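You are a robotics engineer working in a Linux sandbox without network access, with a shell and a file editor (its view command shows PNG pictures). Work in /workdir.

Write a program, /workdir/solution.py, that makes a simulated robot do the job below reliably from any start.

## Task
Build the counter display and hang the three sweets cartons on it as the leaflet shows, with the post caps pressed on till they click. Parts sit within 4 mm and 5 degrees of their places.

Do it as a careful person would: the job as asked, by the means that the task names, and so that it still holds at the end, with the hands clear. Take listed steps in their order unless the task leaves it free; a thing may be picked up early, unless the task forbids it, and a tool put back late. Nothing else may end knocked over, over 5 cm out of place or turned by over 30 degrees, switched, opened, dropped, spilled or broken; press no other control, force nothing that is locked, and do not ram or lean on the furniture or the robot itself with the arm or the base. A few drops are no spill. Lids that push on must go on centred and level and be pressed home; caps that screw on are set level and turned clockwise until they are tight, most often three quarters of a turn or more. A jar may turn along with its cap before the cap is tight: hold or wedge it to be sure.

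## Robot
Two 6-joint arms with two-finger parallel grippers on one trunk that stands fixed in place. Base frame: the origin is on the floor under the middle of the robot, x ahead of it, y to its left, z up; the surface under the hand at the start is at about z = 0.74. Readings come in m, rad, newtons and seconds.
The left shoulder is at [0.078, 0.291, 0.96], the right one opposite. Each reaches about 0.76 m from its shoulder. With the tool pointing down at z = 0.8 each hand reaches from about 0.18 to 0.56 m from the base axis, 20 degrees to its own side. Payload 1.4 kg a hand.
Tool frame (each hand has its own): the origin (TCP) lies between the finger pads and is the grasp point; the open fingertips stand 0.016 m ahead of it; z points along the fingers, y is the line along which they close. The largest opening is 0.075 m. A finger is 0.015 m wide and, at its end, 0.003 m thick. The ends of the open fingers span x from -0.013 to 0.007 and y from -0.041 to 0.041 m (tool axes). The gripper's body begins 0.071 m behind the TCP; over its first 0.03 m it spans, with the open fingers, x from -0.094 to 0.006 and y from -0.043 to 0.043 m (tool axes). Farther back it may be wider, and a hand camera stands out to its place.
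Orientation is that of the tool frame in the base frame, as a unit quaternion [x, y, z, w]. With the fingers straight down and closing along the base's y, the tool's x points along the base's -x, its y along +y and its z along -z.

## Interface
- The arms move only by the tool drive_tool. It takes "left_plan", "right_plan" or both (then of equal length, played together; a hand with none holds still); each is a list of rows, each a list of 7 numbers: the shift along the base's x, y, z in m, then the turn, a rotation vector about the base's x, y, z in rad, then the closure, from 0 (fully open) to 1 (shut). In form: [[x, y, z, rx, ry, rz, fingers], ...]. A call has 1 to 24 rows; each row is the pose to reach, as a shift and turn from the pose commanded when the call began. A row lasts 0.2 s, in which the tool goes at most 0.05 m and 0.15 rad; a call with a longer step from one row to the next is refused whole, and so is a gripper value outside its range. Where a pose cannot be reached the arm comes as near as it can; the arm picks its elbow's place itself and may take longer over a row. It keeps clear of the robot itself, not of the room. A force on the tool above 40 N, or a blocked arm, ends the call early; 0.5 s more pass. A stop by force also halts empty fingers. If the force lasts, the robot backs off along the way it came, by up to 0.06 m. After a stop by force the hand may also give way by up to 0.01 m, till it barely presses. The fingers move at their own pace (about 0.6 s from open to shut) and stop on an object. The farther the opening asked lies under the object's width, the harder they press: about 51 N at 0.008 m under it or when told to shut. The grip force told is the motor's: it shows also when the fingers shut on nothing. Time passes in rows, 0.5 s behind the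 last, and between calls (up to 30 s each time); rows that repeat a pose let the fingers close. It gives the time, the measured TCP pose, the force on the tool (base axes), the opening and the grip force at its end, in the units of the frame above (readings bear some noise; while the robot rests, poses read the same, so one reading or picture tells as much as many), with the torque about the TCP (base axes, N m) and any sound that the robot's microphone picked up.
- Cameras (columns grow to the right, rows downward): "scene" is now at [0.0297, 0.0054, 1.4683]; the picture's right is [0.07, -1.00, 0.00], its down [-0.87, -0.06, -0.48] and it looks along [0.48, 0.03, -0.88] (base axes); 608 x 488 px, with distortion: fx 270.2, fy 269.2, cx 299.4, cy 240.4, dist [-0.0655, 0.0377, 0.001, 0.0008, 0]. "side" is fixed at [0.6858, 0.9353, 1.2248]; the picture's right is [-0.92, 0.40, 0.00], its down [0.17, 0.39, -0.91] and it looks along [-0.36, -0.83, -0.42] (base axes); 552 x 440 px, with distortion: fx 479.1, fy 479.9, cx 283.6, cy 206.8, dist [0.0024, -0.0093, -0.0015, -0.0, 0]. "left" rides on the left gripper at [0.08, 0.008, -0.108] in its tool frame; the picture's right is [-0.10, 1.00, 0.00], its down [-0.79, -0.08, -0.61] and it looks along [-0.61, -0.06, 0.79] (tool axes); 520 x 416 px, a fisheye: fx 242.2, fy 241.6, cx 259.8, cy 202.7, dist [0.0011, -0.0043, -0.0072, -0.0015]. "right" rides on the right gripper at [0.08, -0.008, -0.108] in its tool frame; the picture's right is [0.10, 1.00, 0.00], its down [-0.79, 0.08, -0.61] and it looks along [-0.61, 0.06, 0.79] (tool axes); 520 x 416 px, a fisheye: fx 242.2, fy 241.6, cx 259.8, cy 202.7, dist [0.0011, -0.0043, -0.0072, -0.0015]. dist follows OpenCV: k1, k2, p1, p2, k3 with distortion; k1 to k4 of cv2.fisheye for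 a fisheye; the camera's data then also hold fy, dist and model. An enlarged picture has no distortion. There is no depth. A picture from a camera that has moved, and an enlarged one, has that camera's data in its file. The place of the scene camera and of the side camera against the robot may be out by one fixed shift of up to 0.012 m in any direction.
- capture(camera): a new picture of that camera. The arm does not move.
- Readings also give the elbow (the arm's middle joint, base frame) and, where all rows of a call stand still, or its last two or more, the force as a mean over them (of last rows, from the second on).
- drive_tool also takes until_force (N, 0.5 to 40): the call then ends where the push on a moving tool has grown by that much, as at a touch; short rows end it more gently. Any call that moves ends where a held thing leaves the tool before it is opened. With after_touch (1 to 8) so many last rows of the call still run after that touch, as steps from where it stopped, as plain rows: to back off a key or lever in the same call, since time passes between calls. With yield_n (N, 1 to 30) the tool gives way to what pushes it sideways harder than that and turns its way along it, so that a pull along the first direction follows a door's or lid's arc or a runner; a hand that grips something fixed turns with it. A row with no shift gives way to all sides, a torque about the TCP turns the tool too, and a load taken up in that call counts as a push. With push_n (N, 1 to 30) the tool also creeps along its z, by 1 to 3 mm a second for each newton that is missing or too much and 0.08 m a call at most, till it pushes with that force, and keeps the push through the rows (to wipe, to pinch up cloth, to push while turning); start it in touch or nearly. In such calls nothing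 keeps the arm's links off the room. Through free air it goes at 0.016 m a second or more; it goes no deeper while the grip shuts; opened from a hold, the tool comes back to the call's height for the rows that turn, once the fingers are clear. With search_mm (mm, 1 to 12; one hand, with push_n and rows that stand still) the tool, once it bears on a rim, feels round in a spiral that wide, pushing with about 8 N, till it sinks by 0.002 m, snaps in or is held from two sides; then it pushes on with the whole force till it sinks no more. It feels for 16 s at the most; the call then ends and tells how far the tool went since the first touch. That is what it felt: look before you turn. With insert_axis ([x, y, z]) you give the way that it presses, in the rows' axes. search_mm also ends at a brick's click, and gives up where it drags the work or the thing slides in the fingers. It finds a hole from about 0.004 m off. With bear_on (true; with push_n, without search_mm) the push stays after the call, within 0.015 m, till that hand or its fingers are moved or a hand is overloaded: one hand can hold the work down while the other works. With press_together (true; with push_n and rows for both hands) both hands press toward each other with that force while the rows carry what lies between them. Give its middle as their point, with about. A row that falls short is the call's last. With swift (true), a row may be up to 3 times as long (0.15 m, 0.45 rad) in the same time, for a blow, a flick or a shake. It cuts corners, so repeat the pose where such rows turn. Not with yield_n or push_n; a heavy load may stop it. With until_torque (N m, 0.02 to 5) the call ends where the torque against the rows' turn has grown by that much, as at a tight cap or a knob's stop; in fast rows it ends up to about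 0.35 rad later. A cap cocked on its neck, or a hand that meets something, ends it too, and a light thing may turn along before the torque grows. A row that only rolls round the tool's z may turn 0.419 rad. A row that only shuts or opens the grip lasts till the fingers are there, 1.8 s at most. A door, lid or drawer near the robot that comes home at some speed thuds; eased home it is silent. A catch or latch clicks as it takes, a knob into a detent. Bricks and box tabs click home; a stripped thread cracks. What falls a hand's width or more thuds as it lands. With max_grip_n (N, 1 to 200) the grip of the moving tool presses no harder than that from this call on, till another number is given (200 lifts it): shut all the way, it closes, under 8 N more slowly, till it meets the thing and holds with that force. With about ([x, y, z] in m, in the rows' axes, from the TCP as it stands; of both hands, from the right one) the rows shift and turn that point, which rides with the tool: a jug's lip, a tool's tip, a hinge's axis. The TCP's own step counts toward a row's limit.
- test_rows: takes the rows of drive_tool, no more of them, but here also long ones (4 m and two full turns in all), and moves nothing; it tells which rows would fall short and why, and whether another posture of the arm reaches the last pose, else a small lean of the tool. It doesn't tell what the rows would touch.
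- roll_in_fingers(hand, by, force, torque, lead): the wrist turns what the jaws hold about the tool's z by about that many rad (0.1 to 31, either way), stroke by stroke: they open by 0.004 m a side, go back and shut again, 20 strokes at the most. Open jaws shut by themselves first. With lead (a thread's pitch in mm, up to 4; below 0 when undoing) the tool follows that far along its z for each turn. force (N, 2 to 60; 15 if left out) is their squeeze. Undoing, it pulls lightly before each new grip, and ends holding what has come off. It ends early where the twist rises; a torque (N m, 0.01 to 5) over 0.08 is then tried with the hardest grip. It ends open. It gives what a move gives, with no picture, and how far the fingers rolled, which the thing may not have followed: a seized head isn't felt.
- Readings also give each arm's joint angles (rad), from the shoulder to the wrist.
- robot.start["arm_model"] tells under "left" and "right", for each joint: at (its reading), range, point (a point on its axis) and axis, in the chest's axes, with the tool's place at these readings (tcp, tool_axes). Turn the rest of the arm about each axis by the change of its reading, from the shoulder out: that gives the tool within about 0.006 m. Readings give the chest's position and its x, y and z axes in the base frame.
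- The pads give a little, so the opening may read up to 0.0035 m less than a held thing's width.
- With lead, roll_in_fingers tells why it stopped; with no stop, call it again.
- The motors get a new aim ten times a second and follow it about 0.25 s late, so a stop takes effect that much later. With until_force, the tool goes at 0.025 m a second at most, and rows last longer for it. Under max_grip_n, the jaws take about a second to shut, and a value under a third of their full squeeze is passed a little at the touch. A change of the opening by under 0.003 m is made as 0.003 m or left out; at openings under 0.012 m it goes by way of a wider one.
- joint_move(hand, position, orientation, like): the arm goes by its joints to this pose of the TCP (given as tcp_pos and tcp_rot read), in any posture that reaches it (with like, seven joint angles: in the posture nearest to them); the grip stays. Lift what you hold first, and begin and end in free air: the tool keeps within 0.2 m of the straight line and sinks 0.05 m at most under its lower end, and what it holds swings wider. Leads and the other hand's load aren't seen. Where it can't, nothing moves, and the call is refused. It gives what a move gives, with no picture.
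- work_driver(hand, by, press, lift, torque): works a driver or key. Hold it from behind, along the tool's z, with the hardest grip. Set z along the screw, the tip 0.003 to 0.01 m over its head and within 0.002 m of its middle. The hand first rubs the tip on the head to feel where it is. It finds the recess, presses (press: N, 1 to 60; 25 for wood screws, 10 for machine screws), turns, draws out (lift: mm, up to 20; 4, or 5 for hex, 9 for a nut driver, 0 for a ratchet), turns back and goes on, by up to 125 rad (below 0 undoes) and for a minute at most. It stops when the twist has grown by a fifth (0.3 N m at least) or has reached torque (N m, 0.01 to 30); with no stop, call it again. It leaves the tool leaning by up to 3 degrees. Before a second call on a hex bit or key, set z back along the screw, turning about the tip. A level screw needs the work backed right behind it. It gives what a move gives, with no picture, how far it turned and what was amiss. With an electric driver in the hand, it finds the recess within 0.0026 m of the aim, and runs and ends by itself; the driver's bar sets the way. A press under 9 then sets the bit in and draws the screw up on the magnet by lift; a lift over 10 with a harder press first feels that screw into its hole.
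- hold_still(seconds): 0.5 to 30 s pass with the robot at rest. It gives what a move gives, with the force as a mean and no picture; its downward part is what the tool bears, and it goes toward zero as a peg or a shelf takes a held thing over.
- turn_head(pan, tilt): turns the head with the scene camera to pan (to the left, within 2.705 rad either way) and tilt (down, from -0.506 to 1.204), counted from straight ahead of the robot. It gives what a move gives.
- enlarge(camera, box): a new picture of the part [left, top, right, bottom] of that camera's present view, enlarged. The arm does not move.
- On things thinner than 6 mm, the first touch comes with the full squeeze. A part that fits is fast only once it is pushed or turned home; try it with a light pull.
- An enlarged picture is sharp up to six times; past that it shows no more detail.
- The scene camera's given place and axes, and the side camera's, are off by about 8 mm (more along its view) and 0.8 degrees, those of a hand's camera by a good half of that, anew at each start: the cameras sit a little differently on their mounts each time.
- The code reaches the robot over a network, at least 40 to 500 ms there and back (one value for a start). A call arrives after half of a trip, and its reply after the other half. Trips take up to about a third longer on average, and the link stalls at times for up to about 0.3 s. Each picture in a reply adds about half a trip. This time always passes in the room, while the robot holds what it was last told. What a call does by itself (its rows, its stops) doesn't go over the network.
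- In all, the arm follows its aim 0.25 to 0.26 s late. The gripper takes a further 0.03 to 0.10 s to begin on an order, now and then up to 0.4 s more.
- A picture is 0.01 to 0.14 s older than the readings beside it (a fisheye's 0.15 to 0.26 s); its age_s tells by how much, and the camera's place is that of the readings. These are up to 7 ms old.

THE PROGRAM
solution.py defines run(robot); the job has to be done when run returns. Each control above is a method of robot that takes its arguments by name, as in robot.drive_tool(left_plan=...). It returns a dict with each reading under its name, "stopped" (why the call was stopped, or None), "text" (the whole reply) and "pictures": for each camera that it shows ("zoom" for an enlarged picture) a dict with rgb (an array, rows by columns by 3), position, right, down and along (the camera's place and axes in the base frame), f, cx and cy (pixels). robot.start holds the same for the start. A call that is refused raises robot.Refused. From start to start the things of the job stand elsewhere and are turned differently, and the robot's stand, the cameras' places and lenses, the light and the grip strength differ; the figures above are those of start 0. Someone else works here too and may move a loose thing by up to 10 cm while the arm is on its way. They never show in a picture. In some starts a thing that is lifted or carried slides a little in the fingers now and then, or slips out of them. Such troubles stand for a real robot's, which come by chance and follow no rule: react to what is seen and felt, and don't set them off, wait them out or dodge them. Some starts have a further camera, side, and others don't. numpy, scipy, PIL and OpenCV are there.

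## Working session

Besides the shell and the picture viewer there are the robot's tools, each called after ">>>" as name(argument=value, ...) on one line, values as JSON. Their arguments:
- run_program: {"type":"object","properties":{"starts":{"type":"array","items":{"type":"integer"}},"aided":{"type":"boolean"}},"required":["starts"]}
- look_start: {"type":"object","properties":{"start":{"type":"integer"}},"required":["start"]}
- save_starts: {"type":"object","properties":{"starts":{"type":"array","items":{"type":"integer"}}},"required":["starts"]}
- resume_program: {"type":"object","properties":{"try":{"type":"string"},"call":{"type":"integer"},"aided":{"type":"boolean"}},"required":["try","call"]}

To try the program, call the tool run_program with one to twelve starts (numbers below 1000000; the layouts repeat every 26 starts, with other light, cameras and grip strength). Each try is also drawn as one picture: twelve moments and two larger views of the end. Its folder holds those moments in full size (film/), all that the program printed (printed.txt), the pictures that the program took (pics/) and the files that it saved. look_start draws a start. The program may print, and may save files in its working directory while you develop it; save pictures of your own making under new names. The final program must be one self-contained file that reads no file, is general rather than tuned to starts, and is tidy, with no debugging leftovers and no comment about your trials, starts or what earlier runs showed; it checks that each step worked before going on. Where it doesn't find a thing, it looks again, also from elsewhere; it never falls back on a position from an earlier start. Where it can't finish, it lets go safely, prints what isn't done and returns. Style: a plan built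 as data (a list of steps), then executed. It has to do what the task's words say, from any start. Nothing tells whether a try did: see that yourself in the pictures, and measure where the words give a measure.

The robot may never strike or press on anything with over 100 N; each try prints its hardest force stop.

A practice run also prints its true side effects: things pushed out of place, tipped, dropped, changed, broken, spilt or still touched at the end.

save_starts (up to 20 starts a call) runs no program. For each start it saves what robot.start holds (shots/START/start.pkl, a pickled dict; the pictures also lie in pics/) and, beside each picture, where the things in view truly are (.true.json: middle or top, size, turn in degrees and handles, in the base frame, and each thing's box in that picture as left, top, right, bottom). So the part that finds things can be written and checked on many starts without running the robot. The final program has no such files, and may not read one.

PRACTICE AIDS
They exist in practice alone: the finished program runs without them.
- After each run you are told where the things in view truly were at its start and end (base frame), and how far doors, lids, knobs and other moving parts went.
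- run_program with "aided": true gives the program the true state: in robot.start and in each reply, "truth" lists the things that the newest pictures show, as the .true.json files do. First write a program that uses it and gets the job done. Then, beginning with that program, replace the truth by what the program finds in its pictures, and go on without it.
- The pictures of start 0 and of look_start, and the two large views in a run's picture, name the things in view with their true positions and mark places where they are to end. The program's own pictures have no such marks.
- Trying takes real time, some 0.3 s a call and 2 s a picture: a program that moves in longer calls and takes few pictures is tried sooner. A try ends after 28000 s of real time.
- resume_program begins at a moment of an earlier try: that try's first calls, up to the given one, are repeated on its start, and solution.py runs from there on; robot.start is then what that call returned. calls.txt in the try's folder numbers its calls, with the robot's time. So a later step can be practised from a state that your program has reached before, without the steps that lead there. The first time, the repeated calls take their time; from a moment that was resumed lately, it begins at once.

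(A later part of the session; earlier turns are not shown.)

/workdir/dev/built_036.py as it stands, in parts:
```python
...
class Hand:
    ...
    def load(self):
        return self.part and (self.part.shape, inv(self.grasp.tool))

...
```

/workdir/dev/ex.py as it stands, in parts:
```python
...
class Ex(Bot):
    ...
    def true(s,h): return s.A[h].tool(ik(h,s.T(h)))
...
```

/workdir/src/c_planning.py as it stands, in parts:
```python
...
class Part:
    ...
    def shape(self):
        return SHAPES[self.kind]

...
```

>>> run_program(starts=[1001,1002,1003,1004,1005,1006,1007,1008,1009,1010,1011,1012])

```text
start 1001: the program ran to its end; ended at 786 s after 533 calls; force stops 0; side effects: none; picture: runs/036_start1001/film.png
truly, at the start (base frame, m): grooved post middle [0.56, -0.25, 0.874], turned -90.0 degrees; grooved post middle [0.56, -0.34, 0.874], turned -90.0 degrees; plain pegboard middle [0.435, 0.295, 0.784], turned -90.0 degrees; notched pegboard middle [0.525, 0.295, 0.791], turned -90.0 degrees; header sign middle [0.345, 0.295, 0.774], turned -90.0 degrees; display hook middle [0.438, -0.24, 0.781], turned -90.0 degrees; red sweets carton middle [0.324, -0.408, 0.797], turned 138.0 degrees; display hook middle [0.438, -0.31, 0.781], turned -90.0 degrees; yellow sweets carton middle [0.327, -0.031, 0.797], turned -75.0 degrees; display hook middle [0.438, -0.38, 0.781], turned -90.0 degrees; pink sweets carton middle [0.4, -0.539, 0.757], turned -176.0 degrees; post cap middle [0.292, 0.067, 0.757], turned -169.0 degrees; post cap middle [0.282, 0.161, 0.757], turned 83.0 degrees; stand board middle [0.435, -0.02, 0.769], turned -90.0 degrees; stand foot middle [0.465, -0.02, 0.771], turned -90.0 degrees
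truly, at the end (base frame, m): grooved post middle [0.489, 0.1, 0.884], turned -90.0 degrees; grooved post middle [0.489, -0.14, 0.884], turned -90.0 degrees; plain pegboard middle [0.49, -0.021, 0.829], turned 90.0 degrees; notched pegboard middle [0.489, -0.021, 0.906], turned -90.0 degrees; header sign middle [0.489, -0.021, 0.974], turned -90.0 degrees; display hook middle [0.461, 0.049, 0.922], turned -90.0 degrees; red sweets carton middle [0.452, 0.049, 0.872], turned 88.0 degrees; display hook middle [0.461, -0.021, 0.922], turned -90.0 degrees; yellow sweets carton middle [0.454, -0.021, 0.872], turned -89.0 degrees; display hook middle [0.461, -0.091, 0.922], turned -90.0 degrees; pink sweets carton middle [0.451, -0.091, 0.872], turned -91.0 degrees; post cap middle [0.489, -0.14, 1.009], turned -89.0 degrees; post cap middle [0.489, 0.1, 1.009], turned 90.0 degrees

start 1002: the program ran to its end; ended at 1072 s after 586 calls; force stops 0; side effects: none; picture: runs/036_start1002/film.png
truly, at the start (base frame, m): grooved post middle [0.51, -0.2, 0.874], turned -90.0 degrees; grooved post middle [0.51, -0.29, 0.874], turned -90.0 degrees; plain pegboard middle [0.385, 0.345, 0.784], turned -90.0 degrees; notched pegboard middle [0.475, 0.345, 0.791], turned -90.0 degrees; header sign middle [0.295, 0.345, 0.774], turned -90.0 degrees; display hook middle [0.388, -0.19, 0.781], turned -90.0 degrees; red sweets carton middle [0.545, -0.12, 0.797], turned 29.0 degrees; display hook middle [0.388, -0.26, 0.781], turned -90.0 degrees; yellow sweets carton middle [0.496, -0.348, 0.797], turned 159.0 degrees; display hook middle [0.388, -0.33, 0.781], turned -90.0 degrees; pink sweets carton middle [0.285, -0.274, 0.797], turned 150.0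 degrees; post cap middle [0.293, 0.101, 0.757], turned -73.0 degrees; post cap middle [0.572, 0.048, 0.754], turned 137.0 degrees; stand board middle [0.385, 0.03, 0.769], turned -90.0 degrees; stand foot middle [0.415, 0.03, 0.771], turned -90.0 degrees
truly, at the end (base frame, m): grooved post middle [0.439, 0.15, 0.884], turned -90.0 degrees; grooved post middle [0.439, -0.09, 0.884], turned -90.0 degrees; plain pegboard middle [0.439, 0.029, 0.829], turned -90.0 degrees; notched pegboard middle [0.438, 0.03, 0.906], turned -90.0 degrees; header sign middle [0.437, 0.03, 0.974], turned 90.0 degrees; display hook middle [0.41, 0.1, 0.922], turned -90.0 degrees; red sweets carton middle [0.402, 0.1, 0.872], turned 90.0 degrees; display hook middle [0.41, 0.03, 0.922], turned -90.0 degrees; yellow sweets carton middle [0.402, 0.03, 0.872], turned 90.0 degrees; display hook middle [0.41, -0.04, 0.922], turned -90.0 degrees; pink sweets carton middle [0.401, -0.04, 0.872], turned -90.0 degrees; post cap middle [0.437, 0.15, 1.009], turned -90.0 degrees; post cap middle [0.437, -0.09, 1.009], turned 90.0 degrees
Setback: the hook slipped out of the left hand.

start 1003: the program ran to its end; ended at 762 s after 507 calls; force stops 0; side effects: none; picture: runs/036_start1003/film.png
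truly, at the start (base frame, m): grooved post middle [0.56, -0.1, 0.874], turned -90.0 degrees; grooved post middle [0.56, -0.19, 0.874], turned -90.0 degrees; plain pegboard middle [0.435, 0.445, 0.784], turned -90.0 degrees; notched pegboard middle [0.525, 0.445, 0.791], turned -90.0 degrees; header sign middle [0.345, 0.445, 0.774], turned -90.0 degrees; display hook middle [0.438, -0.09, 0.781], turned -90.0 degrees; red sweets carton middle [0.262, -0.024, 0.797], turned -10.0 degrees; display hook middle [0.438, -0.16, 0.781], turned -90.0 degrees; yellow sweets carton middle [0.335, 0.021, 0.797], turned 136.0 degrees; display hook middle [0.438, -0.23, 0.781], turned -90.0 degrees; pink sweets carton middle [0.296, -0.305, 0.797], turned 79.0 degrees; post cap middle [0.356, 0.242, 0.757], turned -50.0 degrees; post cap middle [0.566, -0.017, 0.757], turned 150.0 degrees; stand board middle [0.435, 0.13, 0.769], turned -90.0 degrees; stand foot middle [0.465, 0.13, 0.771], turned -90.0 degrees
truly, at the end (base frame, m): grooved post middle [0.489, 0.25, 0.884], turned -90.0 degrees; grooved post middle [0.489, 0.01, 0.884], turned -90.0 degrees; plain pegboard middle [0.49, 0.131, 0.829], turned 90.0 degrees; notched pegboard middle [0.489, 0.13, 0.906], turned -90.0 degrees; header sign middle [0.488, 0.131, 0.974], turned 90.0 degrees; display hook middle [0.461, 0.2, 0.922], turned -90.0 degrees; red sweets carton middle [0.453, 0.2, 0.872], turned 90.0 degrees; display hook middle [0.461, 0.13, 0.922], turned -90.0 degrees; yellow sweets carton middle [0.45, 0.13, 0.872], turned 91.0 degrees; display hook middle [0.461, 0.059, 0.922], turned -90.0 degrees; pink sweets carton middle [0.454, 0.059, 0.872], turned 90.0 degrees; post cap middle [0.488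, 0.25, 1.009], turned -90.0 degrees; post cap middle [0.488, 0.01, 1.009], turned 90.0 degrees

start 1004: the program ran to its end; ended at 846 s after 552 calls; force stops 0; side effects: none; picture: runs/036_start1004/film.png
truly, at the start (base frame, m): grooved post middle [0.51, -0.2, 0.874], turned -90.0 degrees; grooved post middle [0.51, -0.29, 0.874], turned -90.0 degrees; plain pegboard middle [0.385, 0.345, 0.784], turned -90.0 degrees; notched pegboard middle [0.475, 0.345, 0.791], turned -90.0 degrees; header sign middle [0.295, 0.345, 0.774], turned -90.0 degrees; display hook middle [0.388, -0.19, 0.781], turned -90.0 degrees; red sweets carton middle [0.267, -0.027, 0.797], turned 176.0 degrees; display hook middle [0.388, -0.26, 0.781], turned -90.0 degrees; yellow sweets carton middle [0.32, -0.496, 0.757], turned 156.0 degrees; display hook middle [0.388, -0.33, 0.781], turned -90.0 degrees; pink sweets carton middle [0.242, -0.3, 0.797], turned -114.0 degrees; post cap middle [0.285, 0.184, 0.757], turned -16.0 degrees; post cap middle [0.55, -0.148, 0.757], turned 148.0 degrees; stand board middle [0.385, 0.03, 0.769], turned -90.0 degrees; stand foot middle [0.415, 0.03, 0.771], turned -90.0 degrees
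truly, at the end (base frame, m): grooved post middle [0.439, 0.15, 0.884], turned -90.0 degrees; grooved post middle [0.439, -0.09, 0.884], turned -90.0 degrees; plain pegboard middle [0.44, 0.03, 0.829], turned -90.0 degrees; notched pegboard middle [0.439, 0.03, 0.906], turned -90.0 degrees; header sign middle [0.438, 0.03, 0.974], turned -90.0 degrees; display hook middle [0.411, 0.1, 0.922], turned -90.0 degrees; red sweets carton middle [0.403, 0.1, 0.872], turned -90.0 degrees; display hook middle [0.411, 0.031, 0.922], turned -90.0 degrees; yellow sweets carton middle [0.402, 0.031, 0.872], turned -89.0 degrees; display hook middle [0.411, -0.04, 0.922], turned -90.0 degrees; pink sweets carton middle [0.402, -0.04, 0.872], turned -90.0 degrees; post cap middle [0.439, 0.15, 1.009], turned 90.0 degrees; post cap middle [0.439, -0.09, 1.009], turned 89.0 degrees

start 1005: the program ran to its end; ended at 869 s after 551 calls; force stops 0; side effects: none; picture: runs/036_start1005/film.png
truly, at the start (base frame, m): grooved post middle [0.56, -0.2, 0.874], turned -90.0 degrees; grooved post middle [0.56, -0.29, 0.874], turned -90.0 degrees; plain pegboard middle [0.435, 0.345, 0.784], turned -90.0 degrees; notched pegboard middle [0.525, 0.345, 0.791], turned -90.0 degrees; header sign middle [0.345, 0.345, 0.774], turned -90.0 degrees; display hook middle [0.438, -0.19, 0.781], turned -90.0 degrees; red sweets carton middle [0.528, -0.378, 0.797], turned 46.0 degrees; display hook middle [0.438, -0.26, 0.781], turned -90.0 degrees; yellow sweets carton middle [0.286, -0.071, 0.797], turned 145.0 degrees; display hook middle [0.438, -0.33, 0.781], turned -90.0 degrees; pink sweets carton middle [0.681, -0.253, 0.757], turned -90.0 degrees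; post cap middle [0.244, -0.244, 0.752], turned 91.0 degrees; post cap middle [0.342, -0.165, 0.757], turned 118.0 degrees; stand board middle [0.435, 0.03, 0.769], turned -90.0 degrees; stand foot middle [0.465, 0.03, 0.771], turned -90.0 degrees
truly, at the end (base frame, m): grooved post middle [0.489, 0.15, 0.884], turned -90.0 degrees; grooved post middle [0.489, -0.09, 0.884], turned -90.0 degrees; plain pegboard middle [0.49, 0.029, 0.829], turned -90.0 degrees; notched pegboard middle [0.489, 0.03, 0.906], turned -90.0 degrees; header sign middle [0.488, 0.03, 0.974], turned 90.0 degrees; display hook middle [0.461, 0.099, 0.922], turned -90.0 degrees; red sweets carton middle [0.452, 0.099, 0.872], turned 92.0 degrees; display hook middle [0.461, 0.029, 0.922], turned -90.0 degrees; yellow sweets carton middle [0.451, 0.03, 0.872], turned -90.0 degrees; display hook middle [0.461, -0.041, 0.922], turned -90.0 degrees; pink sweets carton middle [0.45, -0.041, 0.872], turned -90.0 degrees; post cap middle [0.489, -0.09, 1.009], turned -90.0 degrees; post cap middle [0.489, 0.15, 1.009], turned -89.0 degrees

start 1006: the program ran to its end; ended at 920 s after 579 calls; force stops 0; side effects: none; picture: runs/036_start1006/film.png
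truly, at the start (base frame, m): grooved post middle [0.51, -0.15, 0.874], turned -90.0 degrees; grooved post middle [0.51, -0.24, 0.874], turned -90.0 degrees; plain pegboard middle [0.385, 0.395, 0.784], turned -90.0 degrees; notched pegboard middle [0.475, 0.395, 0.791], turned -90.0 degrees; header sign middle [0.295, 0.395, 0.774], turned -90.0 degrees; display hook middle [0.388, -0.14, 0.781], turned -90.0 degrees; red sweets carton middle [0.3, -0.293, 0.797], turned -95.0 degrees; display hook middle [0.388, -0.21, 0.781], turned -90.0 degrees; yellow sweets carton middle [0.216, -0.104, 0.797], turned -29.0 degrees; display hook middle [0.388, -0.28, 0.781], turned -90.0 degrees; pink sweets carton middle [0.41, -0.33, 0.797], turned -4.0 degrees; post cap middle [0.332, 0.439, 0.757], turned 12.0 degrees; post cap middle [0.533, -0.099, 0.757], turned -51.0 degrees; stand board middle [0.385, 0.08, 0.769], turned -90.0 degrees; stand foot middle [0.415, 0.08, 0.771], turned -90.0 degrees
truly, at the end (base frame, m): grooved post middle [0.439, 0.2, 0.884], turned -90.0 degrees; grooved post middle [0.44, -0.04, 0.884], turned -90.0 degrees; plain pegboard middle [0.44, 0.08, 0.829], turned 90.0 degrees; notched pegboard middle [0.439, 0.081, 0.906], turned -90.0 degrees; header sign middle [0.439, 0.081, 0.974], turned 90.0 degrees; display hook middle [0.411, 0.151, 0.922], turned -90.0 degrees; red sweets carton middle [0.403, 0.151, 0.872], turned 91.0 degrees; display hook middle [0.411, 0.081, 0.922], turned -90.0 degrees; yellow sweets carton middle [0.402, 0.081, 0.872], turned 90.0 degrees; display hook middle [0.411, 0.011, 0.922], turned -90.0 degrees; pink sweets carton middle [0.404, 0.012, 0.872], turned 91.0 degrees; post cap middle [0.439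, 0.2, 1.009], turned 90.0 degrees; post cap middle [0.439, -0.04, 1.009], turned -90.0 degrees

start 1007: the program ran to its end; ended at 1130 s after 689 calls; force stops 0; side effects: none; picture: runs/036_start1007/film.png
truly, at the start (base frame, m): grooved post middle [0.46, -0.1, 0.874], turned -90.0 degrees; grooved post middle [0.46, -0.19, 0.874], turned -90.0 degrees; plain pegboard middle [0.335, 0.445, 0.784], turned -90.0 degrees; notched pegboard middle [0.425, 0.445, 0.791], turned -90.0 degrees; header sign middle [0.245, 0.445, 0.774], turned -90.0 degrees; display hook middle [0.338, -0.09, 0.781], turned -90.0 degrees; red sweets carton middle [0.574, -0.015, 0.757], turned -114.0 degrees; display hook middle [0.338, -0.16, 0.781], turned -90.0 degrees; yellow sweets carton middle [0.265, -0.395, 0.757], turned -157.0 degrees; display hook middle [0.338, -0.23, 0.781], turned -90.0 degrees; pink sweets carton middle [0.256, -0.196, 0.797], turned -84.0 degrees; post cap middle [0.463, 0.225, 0.757], turned 146.0 degrees; post cap middle [0.19, 0.22, 0.757], turned -49.0 degrees; stand foot middle [0.365, 0.13, 0.771], turned -90.0 degrees; stand board middle [0.335, 0.13, 0.769], turned -90.0 degrees
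truly, at the end (base frame, m): grooved post middle [0.389, 0.25, 0.884], turned -90.0 degrees; grooved post middle [0.389, 0.01, 0.884], turned -90.0 degrees; plain pegboard middle [0.39, 0.13, 0.829], turned 90.0 degrees; notched pegboard middle [0.389, 0.129, 0.906], turned -90.0 degrees; header sign middle [0.388, 0.129, 0.974], turned 90.0 degrees; display hook middle [0.361, 0.199, 0.922], turned -90.0 degrees; red sweets carton middle [0.352, 0.199, 0.872], turned -90.0 degrees; display hook middle [0.361, 0.129, 0.922], turned -90.0 degrees; yellow sweets carton middle [0.352, 0.129, 0.872], turned -90.0 degrees; display hook middle [0.361, 0.06, 0.922], turned -90.0 degrees; pink sweets carton middle [0.352, 0.06, 0.872], turned -89.0 degrees; post cap middle [0.389, 0.25, 1.009], turned 90.0 degrees; post cap middle [0.389, 0.01, 1.009], turned -91.0 degrees
Setback: no cap is to be found.
Setback: the cap is not where it was.
Setback: no free way for the right arm.
Setback: no free way for the right arm.
Setback: no free way for the right arm.
Setback: no free way for the right arm.
Setback: no free way for the right arm.
Setback: no free way for the right arm.

start 1008: the program ran to its end; ended at 745 s after 522 calls; force stops 0; side effects: none; picture: runs/036_start1008/film.png
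truly, at the start (base frame, m): grooved post middle [0.56, -0.2, 0.874], turned -90.0 degrees; grooved post middle [0.56, -0.29, 0.874], turned -90.0 degrees; plain pegboard middle [0.435, 0.345, 0.784], turned -90.0 degrees; notched pegboard middle [0.525, 0.345, 0.791], turned -90.0 degrees; header sign middle [0.345, 0.345, 0.774], turned -90.0 degrees; display hook middle [0.438, -0.19, 0.781], turned -90.0 degrees; red sweets carton middle [0.279, -0.095, 0.797], turned 93.0 degrees; display hook middle [0.438, -0.26, 0.781], turned -90.0 degrees; yellow sweets carton middle [0.42, -0.376, 0.797], turned -5.0 degrees; display hook middle [0.438, -0.33, 0.781], turned -90.0 degrees; pink sweets carton middle [0.523, -0.382, 0.797], turned 2.0 degrees; post cap middle [0.358, 0.014, 0.757], turned 77.0 degrees; post cap middle [0.295, -0.35, 0.757], turned 145.0 degrees; stand board middle [0.435, 0.03, 0.769], turned -90.0 degrees; stand foot middle [0.465, 0.03, 0.771], turned -90.0 degrees
truly, at the end (base frame, m): grooved post middle [0.489, 0.15, 0.884], turned -90.0 degrees; grooved post middle [0.489, -0.09, 0.884], turned -90.0 degrees; plain pegboard middle [0.49, 0.029, 0.829], turned 90.0 degrees; notched pegboard middle [0.489, 0.031, 0.906], turned -90.0 degrees; header sign middle [0.488, 0.03, 0.974], turned 90.0 degrees; display hook middle [0.461, 0.101, 0.922], turned -90.0 degrees; red sweets carton middle [0.451, 0.101, 0.872], turned -91.0 degrees; display hook middle [0.461, 0.031, 0.922], turned -90.0 degrees; yellow sweets carton middle [0.453, 0.031, 0.872], turned 90.0 degrees; display hook middle [0.461, -0.039, 0.922], turned -90.0 degrees; pink sweets carton middle [0.453, -0.039, 0.872], turned 90.0 degrees; post cap middle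 [0.488, 0.15, 1.009], turned 90.0 degrees; post cap middle [0.489, -0.09, 1.009], turned 90.0 degrees

start 1009: the program ran to its end; ended at 1506 s after 767 calls; force stops 0; side effects: none; picture: runs/036_start1009/film.png
truly, at the start (base frame, m): grooved post middle [0.56, -0.3, 0.874], turned -90.0 degrees; grooved post middle [0.56, -0.39, 0.874], turned -90.0 degrees; plain pegboard middle [0.435, 0.245, 0.784], turned -90.0 degrees; notched pegboard middle [0.525, 0.245, 0.791], turned -90.0 degrees; header sign middle [0.345, 0.245, 0.774], turned -90.0 degrees; display hook middle [0.438, -0.29, 0.781], turned -90.0 degrees; red sweets carton middle [0.324, -0.19, 0.797], turned -93.0 degrees; display hook middle [0.438, -0.36, 0.781], turned -90.0 degrees; yellow sweets carton middle [0.293, -0.362, 0.797], turned 147.0 degrees; display hook middle [0.438, -0.43, 0.781], turned -90.0 degrees; pink sweets carton middle [0.326, -0.115, 0.797], turned -178.0 degrees; post cap middle [0.246, -0.055, 0.753], turned 9.0 degrees; post cap middle [0.345, 0.001, 0.757], turned -79.0 degrees; stand board middle [0.435, -0.07, 0.769], turned -90.0 degrees; stand foot middle [0.465, -0.07, 0.771], turned -90.0 degrees
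truly, at the end (base frame, m): grooved post middle [0.489, 0.05, 0.884], turned -90.0 degrees; grooved post middle [0.489, -0.19, 0.884], turned -90.0 degrees; plain pegboard middle [0.49, -0.069, 0.829], turned 90.0 degrees; notched pegboard middle [0.489, -0.07, 0.906], turned -90.0 degrees; header sign middle [0.489, -0.069, 0.974], turned -90.0 degrees; display hook middle [0.461, 0.001, 0.922], turned -90.0 degrees; red sweets carton middle [0.453, 0.001, 0.872], turned -90.0 degrees; display hook middle [0.461, -0.069, 0.922], turned -90.0 degrees; yellow sweets carton middle [0.453, -0.07, 0.872], turned 93.0 degrees; display hook middle [0.461, -0.14, 0.922], turned -90.0 degrees; pink sweets carton middle [0.452, -0.14, 0.872], turned -91.0 degrees; post cap middle [0.489, -0.19, 1.009], turned 90.0 degrees; post cap middle [0.489, 0.05, 1.009], turned -90.0 degrees
Setback: the right hand did not get hold of the plain pegboard.
Setback: the cap is not where it was.
Setback: no cap is to be found.

start 1010: the program ran to its end; ended at 2823 s after 1512 calls; force stops 0; side effects: stand cap1 is still touched; picture: runs/036_start1010/film.png
truly, at the start (base frame, m): grooved post middle [0.51, -0.25, 0.874], turned -90.0 degrees; grooved post middle [0.51, -0.34, 0.874], turned -90.0 degrees; plain pegboard middle [0.385, 0.295, 0.784], turned -90.0 degrees; notched pegboard middle [0.475, 0.295, 0.791], turned -90.0 degrees; header sign middle [0.295, 0.295, 0.774], turned -90.0 degrees; display hook middle [0.388, -0.24, 0.781], turned -90.0 degrees; red sweets carton middle [0.29, -0.307, 0.797], turned -69.0 degrees; display hook middle [0.388, -0.31, 0.781], turned -90.0 degrees; yellow sweets carton middle [0.261, -0.076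, 0.797], turned -161.0 degrees; display hook middle [0.388, -0.38, 0.781], turned -90.0 degrees; pink sweets carton middle [0.487, -0.414, 0.797], turned -158.0 degrees; post cap middle [0.293, -0.011, 0.757], turned -2.0 degrees; post cap middle [0.219, 0.19, 0.757], turned -48.0 degrees; stand board middle [0.385, -0.02, 0.769], turned -90.0 degrees; stand foot middle [0.415, -0.02, 0.771], turned -90.0 degrees
truly, at the end (base frame, m): grooved post middle [0.439, 0.1, 0.884], turned -90.0 degrees; grooved post middle [0.439, -0.14, 0.884], turned -90.0 degrees; plain pegboard middle [0.44, -0.019, 0.829], turned -90.0 degrees; notched pegboard middle [0.439, -0.019, 0.906], turned -90.0 degrees; header sign middle [0.438, -0.019, 0.974], turned -90.0 degrees; display hook middle [0.411, 0.051, 0.922], turned -90.0 degrees; red sweets carton middle [0.405, 0.051, 0.872], turned -90.0 degrees; display hook middle [0.411, -0.019, 0.922], turned -90.0 degrees; yellow sweets carton middle [0.403, -0.019, 0.872], turned 90.0 degrees; display hook middle [0.411, -0.089, 0.922], turned -90.0 degrees; pink sweets carton middle [0.404, -0.089, 0.872], turned -90.0 degrees; post cap middle [0.439, -0.14, 1.009], turned -91.0 degrees; post cap middle [0.08, 0.081, 0.148], turned 70.0 degrees; orange lead middle [0.49, 0.624, 0.743]
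Setback: the cap slipped out of the right hand.
Setback: the cap did not click.
Setback: the cap did not click.
Setback: no way to bring the cap there.
Setback: the cap did not click.
Setback: the cap is not where it was.
Setback: the right hand did not get hold of the cap.
Setback: the cap slipped out of the right hand.
Setback: the cap is no longer in its place.
Setback: no cap is to be found.
Setback: no cap is to be found.
Setback: no cap is to be found.
Setback: no cap is to be found.
Setback: no cap is to be found.
Setback: no cap is to be found.
Setback: the cap is not where it was.
Setback: no cap is to be found.
Setback: no cap is to be found.
Setback: no cap is to be found.
Setback: no cap is to be found.
Setback: no cap is to be found.
Setback: no cap is to be found.
Not done: the left cap onto its post.
Not done: the left cap pressed till it clicks.

start 1011: the program ran to its end; ended at 1317 s after 659 calls; force stops 0; side effects: none; picture: runs/036_start1011/film.png
truly, at the start (base frame, m): grooved post middle [0.56, -0.2, 0.874], turned -90.0 degrees; grooved post middle [0.56, -0.29, 0.874], turned -90.0 degrees; plain pegboard middle [0.435, 0.345, 0.784], turned -90.0 degrees; notched pegboard middle [0.525, 0.345, 0.791], turned -90.0 degrees; header sign middle [0.345, 0.345, 0.774], turned -90.0 degrees; display hook middle [0.438, -0.19, 0.781], turned -90.0 degrees; red sweets carton middle [0.308, -0.187, 0.797], turned -114.0 degrees; display hook middle [0.438, -0.26, 0.781], turned -90.0 degrees; yellow sweets carton middle [0.263, -0.337, 0.797], turned -52.0 degrees; display hook middle [0.438, -0.33, 0.781], turned -90.0 degrees; pink sweets carton middle [0.338, -0.39, 0.797], turned -145.0 degrees; post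 cap middle [0.277, -0.048, 0.757], turned 112.0 degrees; post cap middle [0.308, 0.016, 0.757], turned -171.0 degrees; stand board middle [0.435, 0.03, 0.769], turned -90.0 degrees; stand foot middle [0.465, 0.03, 0.771], turned -90.0 degrees
truly, at the end (base frame, m): grooved post middle [0.489, 0.15, 0.884], turned -90.0 degrees; grooved post middle [0.489, -0.09, 0.884], turned -90.0 degrees; plain pegboard middle [0.49, 0.031, 0.829], turned -90.0 degrees; notched pegboard middle [0.489, 0.031, 0.906], turned -90.0 degrees; header sign middle [0.488, 0.03, 0.974], turned -90.0 degrees; display hook middle [0.461, 0.101, 0.922], turned -90.0 degrees; red sweets carton middle [0.451, 0.101, 0.872], turned 92.0 degrees; display hook middle [0.461, 0.03, 0.922], turned -90.0 degrees; yellow sweets carton middle [0.452, 0.03, 0.872], turned 89.0 degrees; display hook middle [0.461, -0.04, 0.922], turned -90.0 degrees; pink sweets carton middle [0.452, -0.04, 0.872], turned 89.0 degrees; post cap middle [0.488, -0.09, 1.009], turned 90.0 degrees; post cap middle [0.488, 0.15, 1.009], turned -90.0 degrees
Setback: the red carton slipped out of the left hand.

start 1012: the program ran to its end; ended at 899 s after 610 calls; force stops 0; side effects: none; picture: runs/036_start1012/film.png
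truly, at the start (base frame, m): grooved post middle [0.56, -0.1, 0.874], turned -90.0 degrees; grooved post middle [0.56, -0.19, 0.874], turned -90.0 degrees; plain pegboard middle [0.435, 0.445, 0.784], turned -90.0 degrees; notched pegboard middle [0.525, 0.445, 0.791], turned -90.0 degrees; header sign middle [0.345, 0.445, 0.774], turned -90.0 degrees; display hook middle [0.438, -0.09, 0.781], turned -90.0 degrees; red sweets carton middle [0.589, -0.029, 0.797], turned -92.0 degrees; display hook middle [0.438, -0.16, 0.781], turned -90.0 degrees; yellow sweets carton middle [0.262, -0.125, 0.797], turned 155.0 degrees; display hook middle [0.438, -0.23, 0.781], turned -90.0 degrees; pink sweets carton middle [0.341, 0.009, 0.797], turned -130.0 degrees; post cap middle [0.369, 0.111, 0.757], turned 85.0 degrees; post cap middle [0.339, -0.17, 0.757], turned 103.0 degrees; stand board middle [0.435, 0.13, 0.769], turned -90.0 degrees; stand foot middle [0.465, 0.13, 0.771], turned -90.0 degrees
truly, at the end (base frame, m): grooved post middle [0.489, 0.25, 0.884], turned -90.0 degrees; grooved post middle [0.489, 0.01, 0.884], turned -90.0 degrees; plain pegboard middle [0.49, 0.129, 0.829], turned -90.0 degrees; notched pegboard middle [0.489, 0.129, 0.906], turned -90.0 degrees; header sign middle [0.488, 0.131, 0.974], turned 90.0 degrees; display hook middle [0.461, 0.199, 0.922], turned -90.0 degrees; red sweets carton middle [0.449, 0.199, 0.872], turned -90.0 degrees; display hook middle [0.461, 0.129, 0.922], turned -90.0 degrees; yellow sweets carton middle [0.452, 0.129, 0.872], turned 90.0 degrees; display hook middle [0.461, 0.059, 0.922], turned -90.0 degrees; pink sweets carton middle [0.453, 0.059, 0.872], turned -90.0 degrees; post cap middle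 [0.488, 0.25, 1.009], turned 90.0 degrees; post cap middle [0.488, 0.01, 1.009], turned 90.0 degrees
Setback: the hook is not to be made out in the left hand.
```

View /workdir/runs/036_start1012/film.png

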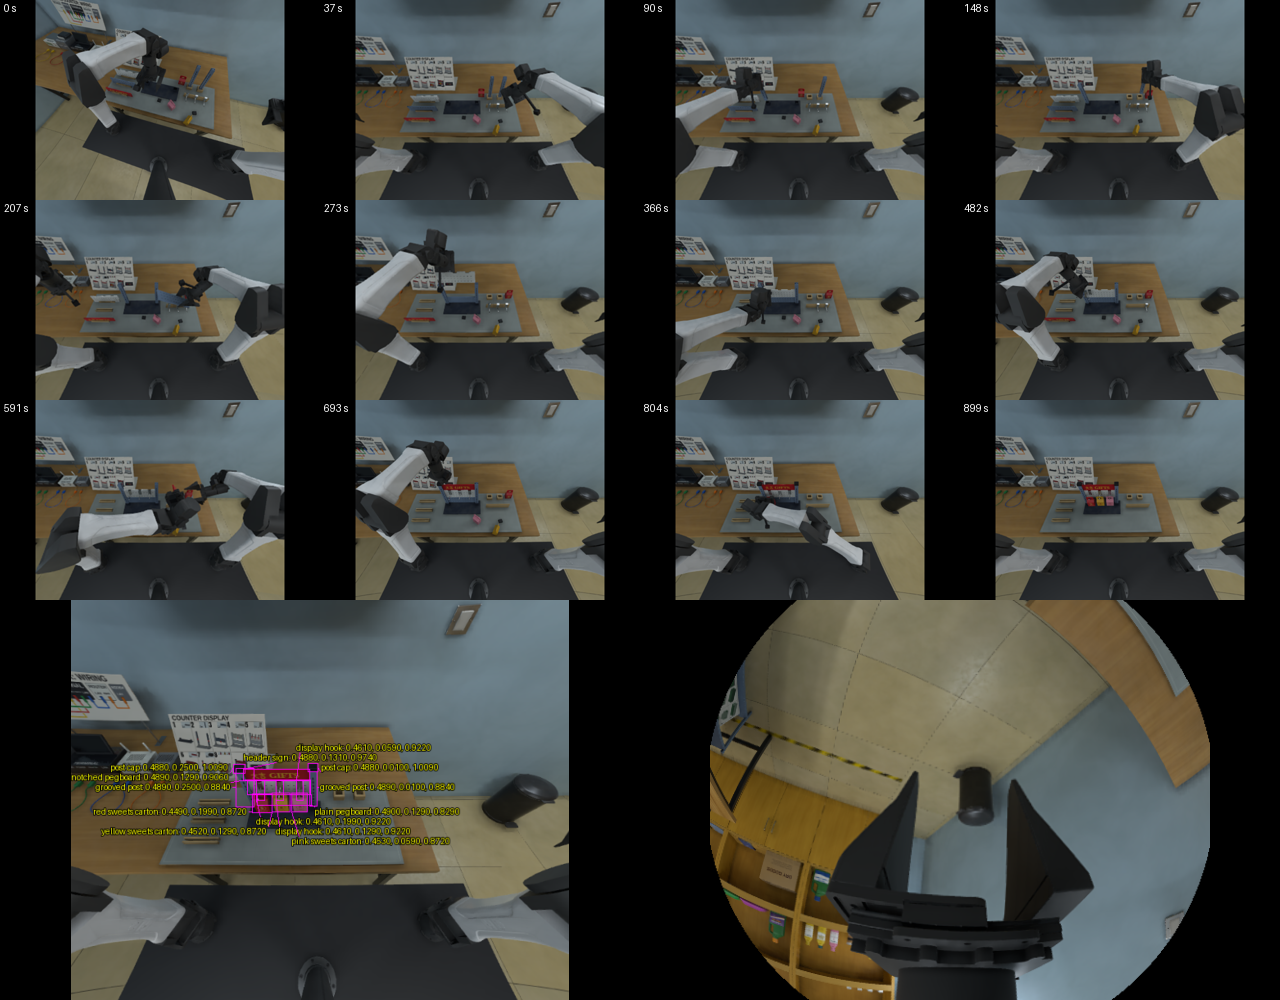

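```bash
cd /workdir; ls runs/036_start1010 runs/036_start1010/film; ls runs/036_start1010/pics | wc -l; ls shots/0 shots/0/pics; python3 - <<'E'
import json,glob
f=sorted(glob.glob('/workdir/shots/0/pics/*scene*.true.json'))[0]
j=json.load(open(f));print(type(j), list(j)[:5] if isinstance(j,dict) else [ (t['name'],list(t)) for t in j][:3])
E
```

```text
runs/036_start1010:
calls.txt
film
film.png
pics
printed.txt
solution.py

runs/036_start1010/film:
00_0s.png
01_118s.png
02_291s.png
03_706s.png
04_883s.png
05_1176s.png
06_1385s.png
07_1649s.png
08_1947s.png
09_2331s.png
10_2584s.png
11_2823s.png
1900
shots/0:
pics
start.pkl

shots/0/pics:
000_left.json
000_left.png
000_left.true.json
000_right.json
000_right.png
000_right.true.json
000_scene.json
000_scene.png
000_scene.true.json
000_side.json
000_side.png
000_side.true.json
<class 'dict'> ['time_s', 'things']
```

```bash
cd /workdir && cmp solution.py dev/built_036.py && echo same; ls runs | tail -14; ls runs/036_start1010 runs/036_start1010/film; ls runs/036_start1010/pics | wc -l; cat runs/036_start1010/printed.txt | cut -c1-200 | head -60
```

```text
same
035_start358
035_start359
036_start1001
036_start1002
036_start1003
036_start1004
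036_start1005
036_start1006
036_start1007
036_start1008
036_start1009
036_start1010
036_start1011
036_start1012
runs/036_start1010:
calls.txt
film
film.png
pics
printed.txt
solution.py

runs/036_start1010/film:
00_0s.png
01_118s.png
02_291s.png
03_706s.png
04_883s.png
05_1176s.png
06_1385s.png
07_1649s.png
08_1947s.png
09_2331s.png
10_2584s.png
11_2823s.png
1900
Setback: the cap slipped out of the right hand.
Setback: the cap did not click.
Setback: the cap did not click.
Setback: no way to bring the cap there.
Setback: the cap did not click.
Setback: the cap is not where it was.
Setback: the right hand did not get hold of the cap.
Setback: the cap slipped out of the right hand.
Setback: the cap is no longer in its place.
Setback: no cap is to be found.
Setback: no cap is to be found.
Setback: no cap is to be found.
Setback: no cap is to be found.
Setback: no cap is to be found.
Setback: no cap is to be found.
Setback: the cap is not where it was.
Setback: no cap is to be found.
Setback: no cap is to be found.
Setback: no cap is to be found.
Setback: no cap is to be found.
Setback: no cap is to be found.
Setback: no cap is to be found.
Not done: the left cap onto its post.
Not done: the left cap pressed till it clicks.
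```

```bash
cd /workdir; ls src; wc -l src/*
```

```text
__pycache__
a_geometry.py
b_shapes.py
c_planning.py
d_vision.py
e_finding.py
f_robot.py
g_job.py
      0 src/__pycache__
    147 src/a_geometry.py
    251 src/b_shapes.py
    804 src/c_planning.py
    234 src/d_vision.py
    496 src/e_finding.py
    364 src/f_robot.py
    785 src/g_job.py
   3081 totalwc: src/__pycache__: Is a directory
```

```bash
cd /workdir && cat mont.py; python3 - <<'E'
from PIL import Image
import glob
fs=[sorted(glob.glob(f'runs/036_start{n}/film/11_*.png'))[0] for n in range(1001,1013)]
for f in fs: print(f, Image.open(f).size)
print(Image.open('runs/036_start1001/film.png').size)
E
ls runs/036_start1001/pics | tail -12
```

```text
import sys,cv2,numpy as np
# usage: mont.py out cols scale files...
out,cols,sc=sys.argv[1],int(sys.argv[2]),float(sys.argv[3])
ims=[cv2.imread(f) for f in sys.argv[4:]]
ims=[cv2.resize(i,None,fx=sc,fy=sc,interpolation=cv2.INTER_CUBIC if sc>=1 else cv2.INTER_AREA) for i in ims]
for i,f in zip(ims,sys.argv[4:]): cv2.putText(i,f.split('/')[-1][:-4],(3,12),0,0.45,(0,255,255),1)
h=max(i.shape[0] for i in ims);w=max(i.shape[1] for i in ims)
rows=(len(ims)+cols-1)//cols
M=np.zeros((rows*h,cols*w,3),np.uint8)
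for k,i in enumerate(ims):
    M[k//cols*h:k//cols*h+i.shape[0],k%cols*w:k%cols*w+i.shape[1]]=i
cv2.imwrite(out,M)
runs/036_start1001/film/11_786s.png (640, 400)
runs/036_start1002/film/11_1072s.png (640, 400)
runs/036_start1003/film/11_762s.png (640, 400)
runs/036_start1004/film/11_846s.png (640, 400)
runs/036_start1005/film/11_869s.png (640, 400)
runs/036_start1006/film/11_920s.png (640, 400)
runs/036_start1007/film/11_1130s.png (640, 400)
runs/036_start1008/film/11_745s.png (640, 400)
runs/036_start1009/film/11_1506s.png (640, 400)
runs/036_start1010/film/11_2823s.png (640, 400)
runs/036_start1011/film/11_1317s.png (640, 400)
runs/036_start1012/film/11_899s.png (640, 400)
(1280, 1000)
559_zoom.json
559_zoom.png
560_zoom.json
560_zoom.png
566_right.json
566_right.png
567_zoom.json
567_zoom.png
568_zoom.json
568_zoom.png
571_zoom.json
571_zoom.png
```

View /workdir/runs/036_start1010/film.png

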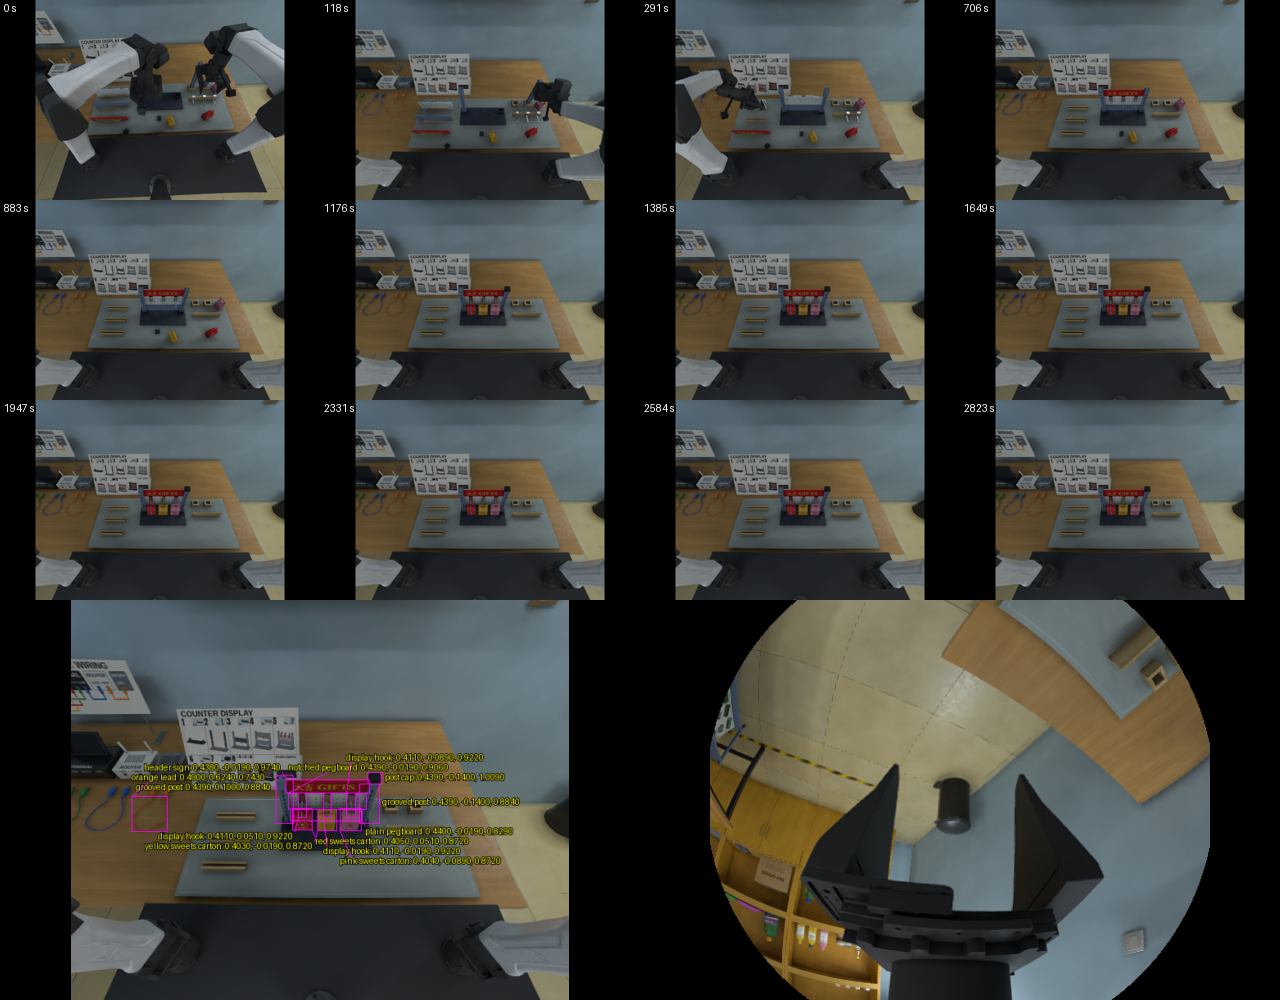

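```bash
cd /workdir && python3 - <<'E'
import cv2,glob,numpy as np
ims=[]
for n in range(1001,1013):
    f=sorted(glob.glob(f'runs/036_start{n}/pics/*_zoom.png'))[-1]
    i=cv2.imread(f); 
    s=420/max(i.shape[:2]); i=cv2.resize(i,None,fx=s,fy=s,interpolation=cv2.INTER_AREA)
    i=np.clip(255*(i/255.)**0.7,0,255).astype(np.uint8)
    c=np.zeros((340,420,3),np.uint8); c[:min(340,i.shape[0]),:i.shape[1]]=i[:340]
    cv2.putText(c,f'{n} {f.split("/")[-1]}',(3,14),0,0.5,(0,255,255),1); ims.append(c)
M=np.vstack([np.hstack(ims[k:k+4]) for k in (0,4,8)])
cv2.imwrite('/tmp/ends.png',M)
E
```

```text
(no output)
```

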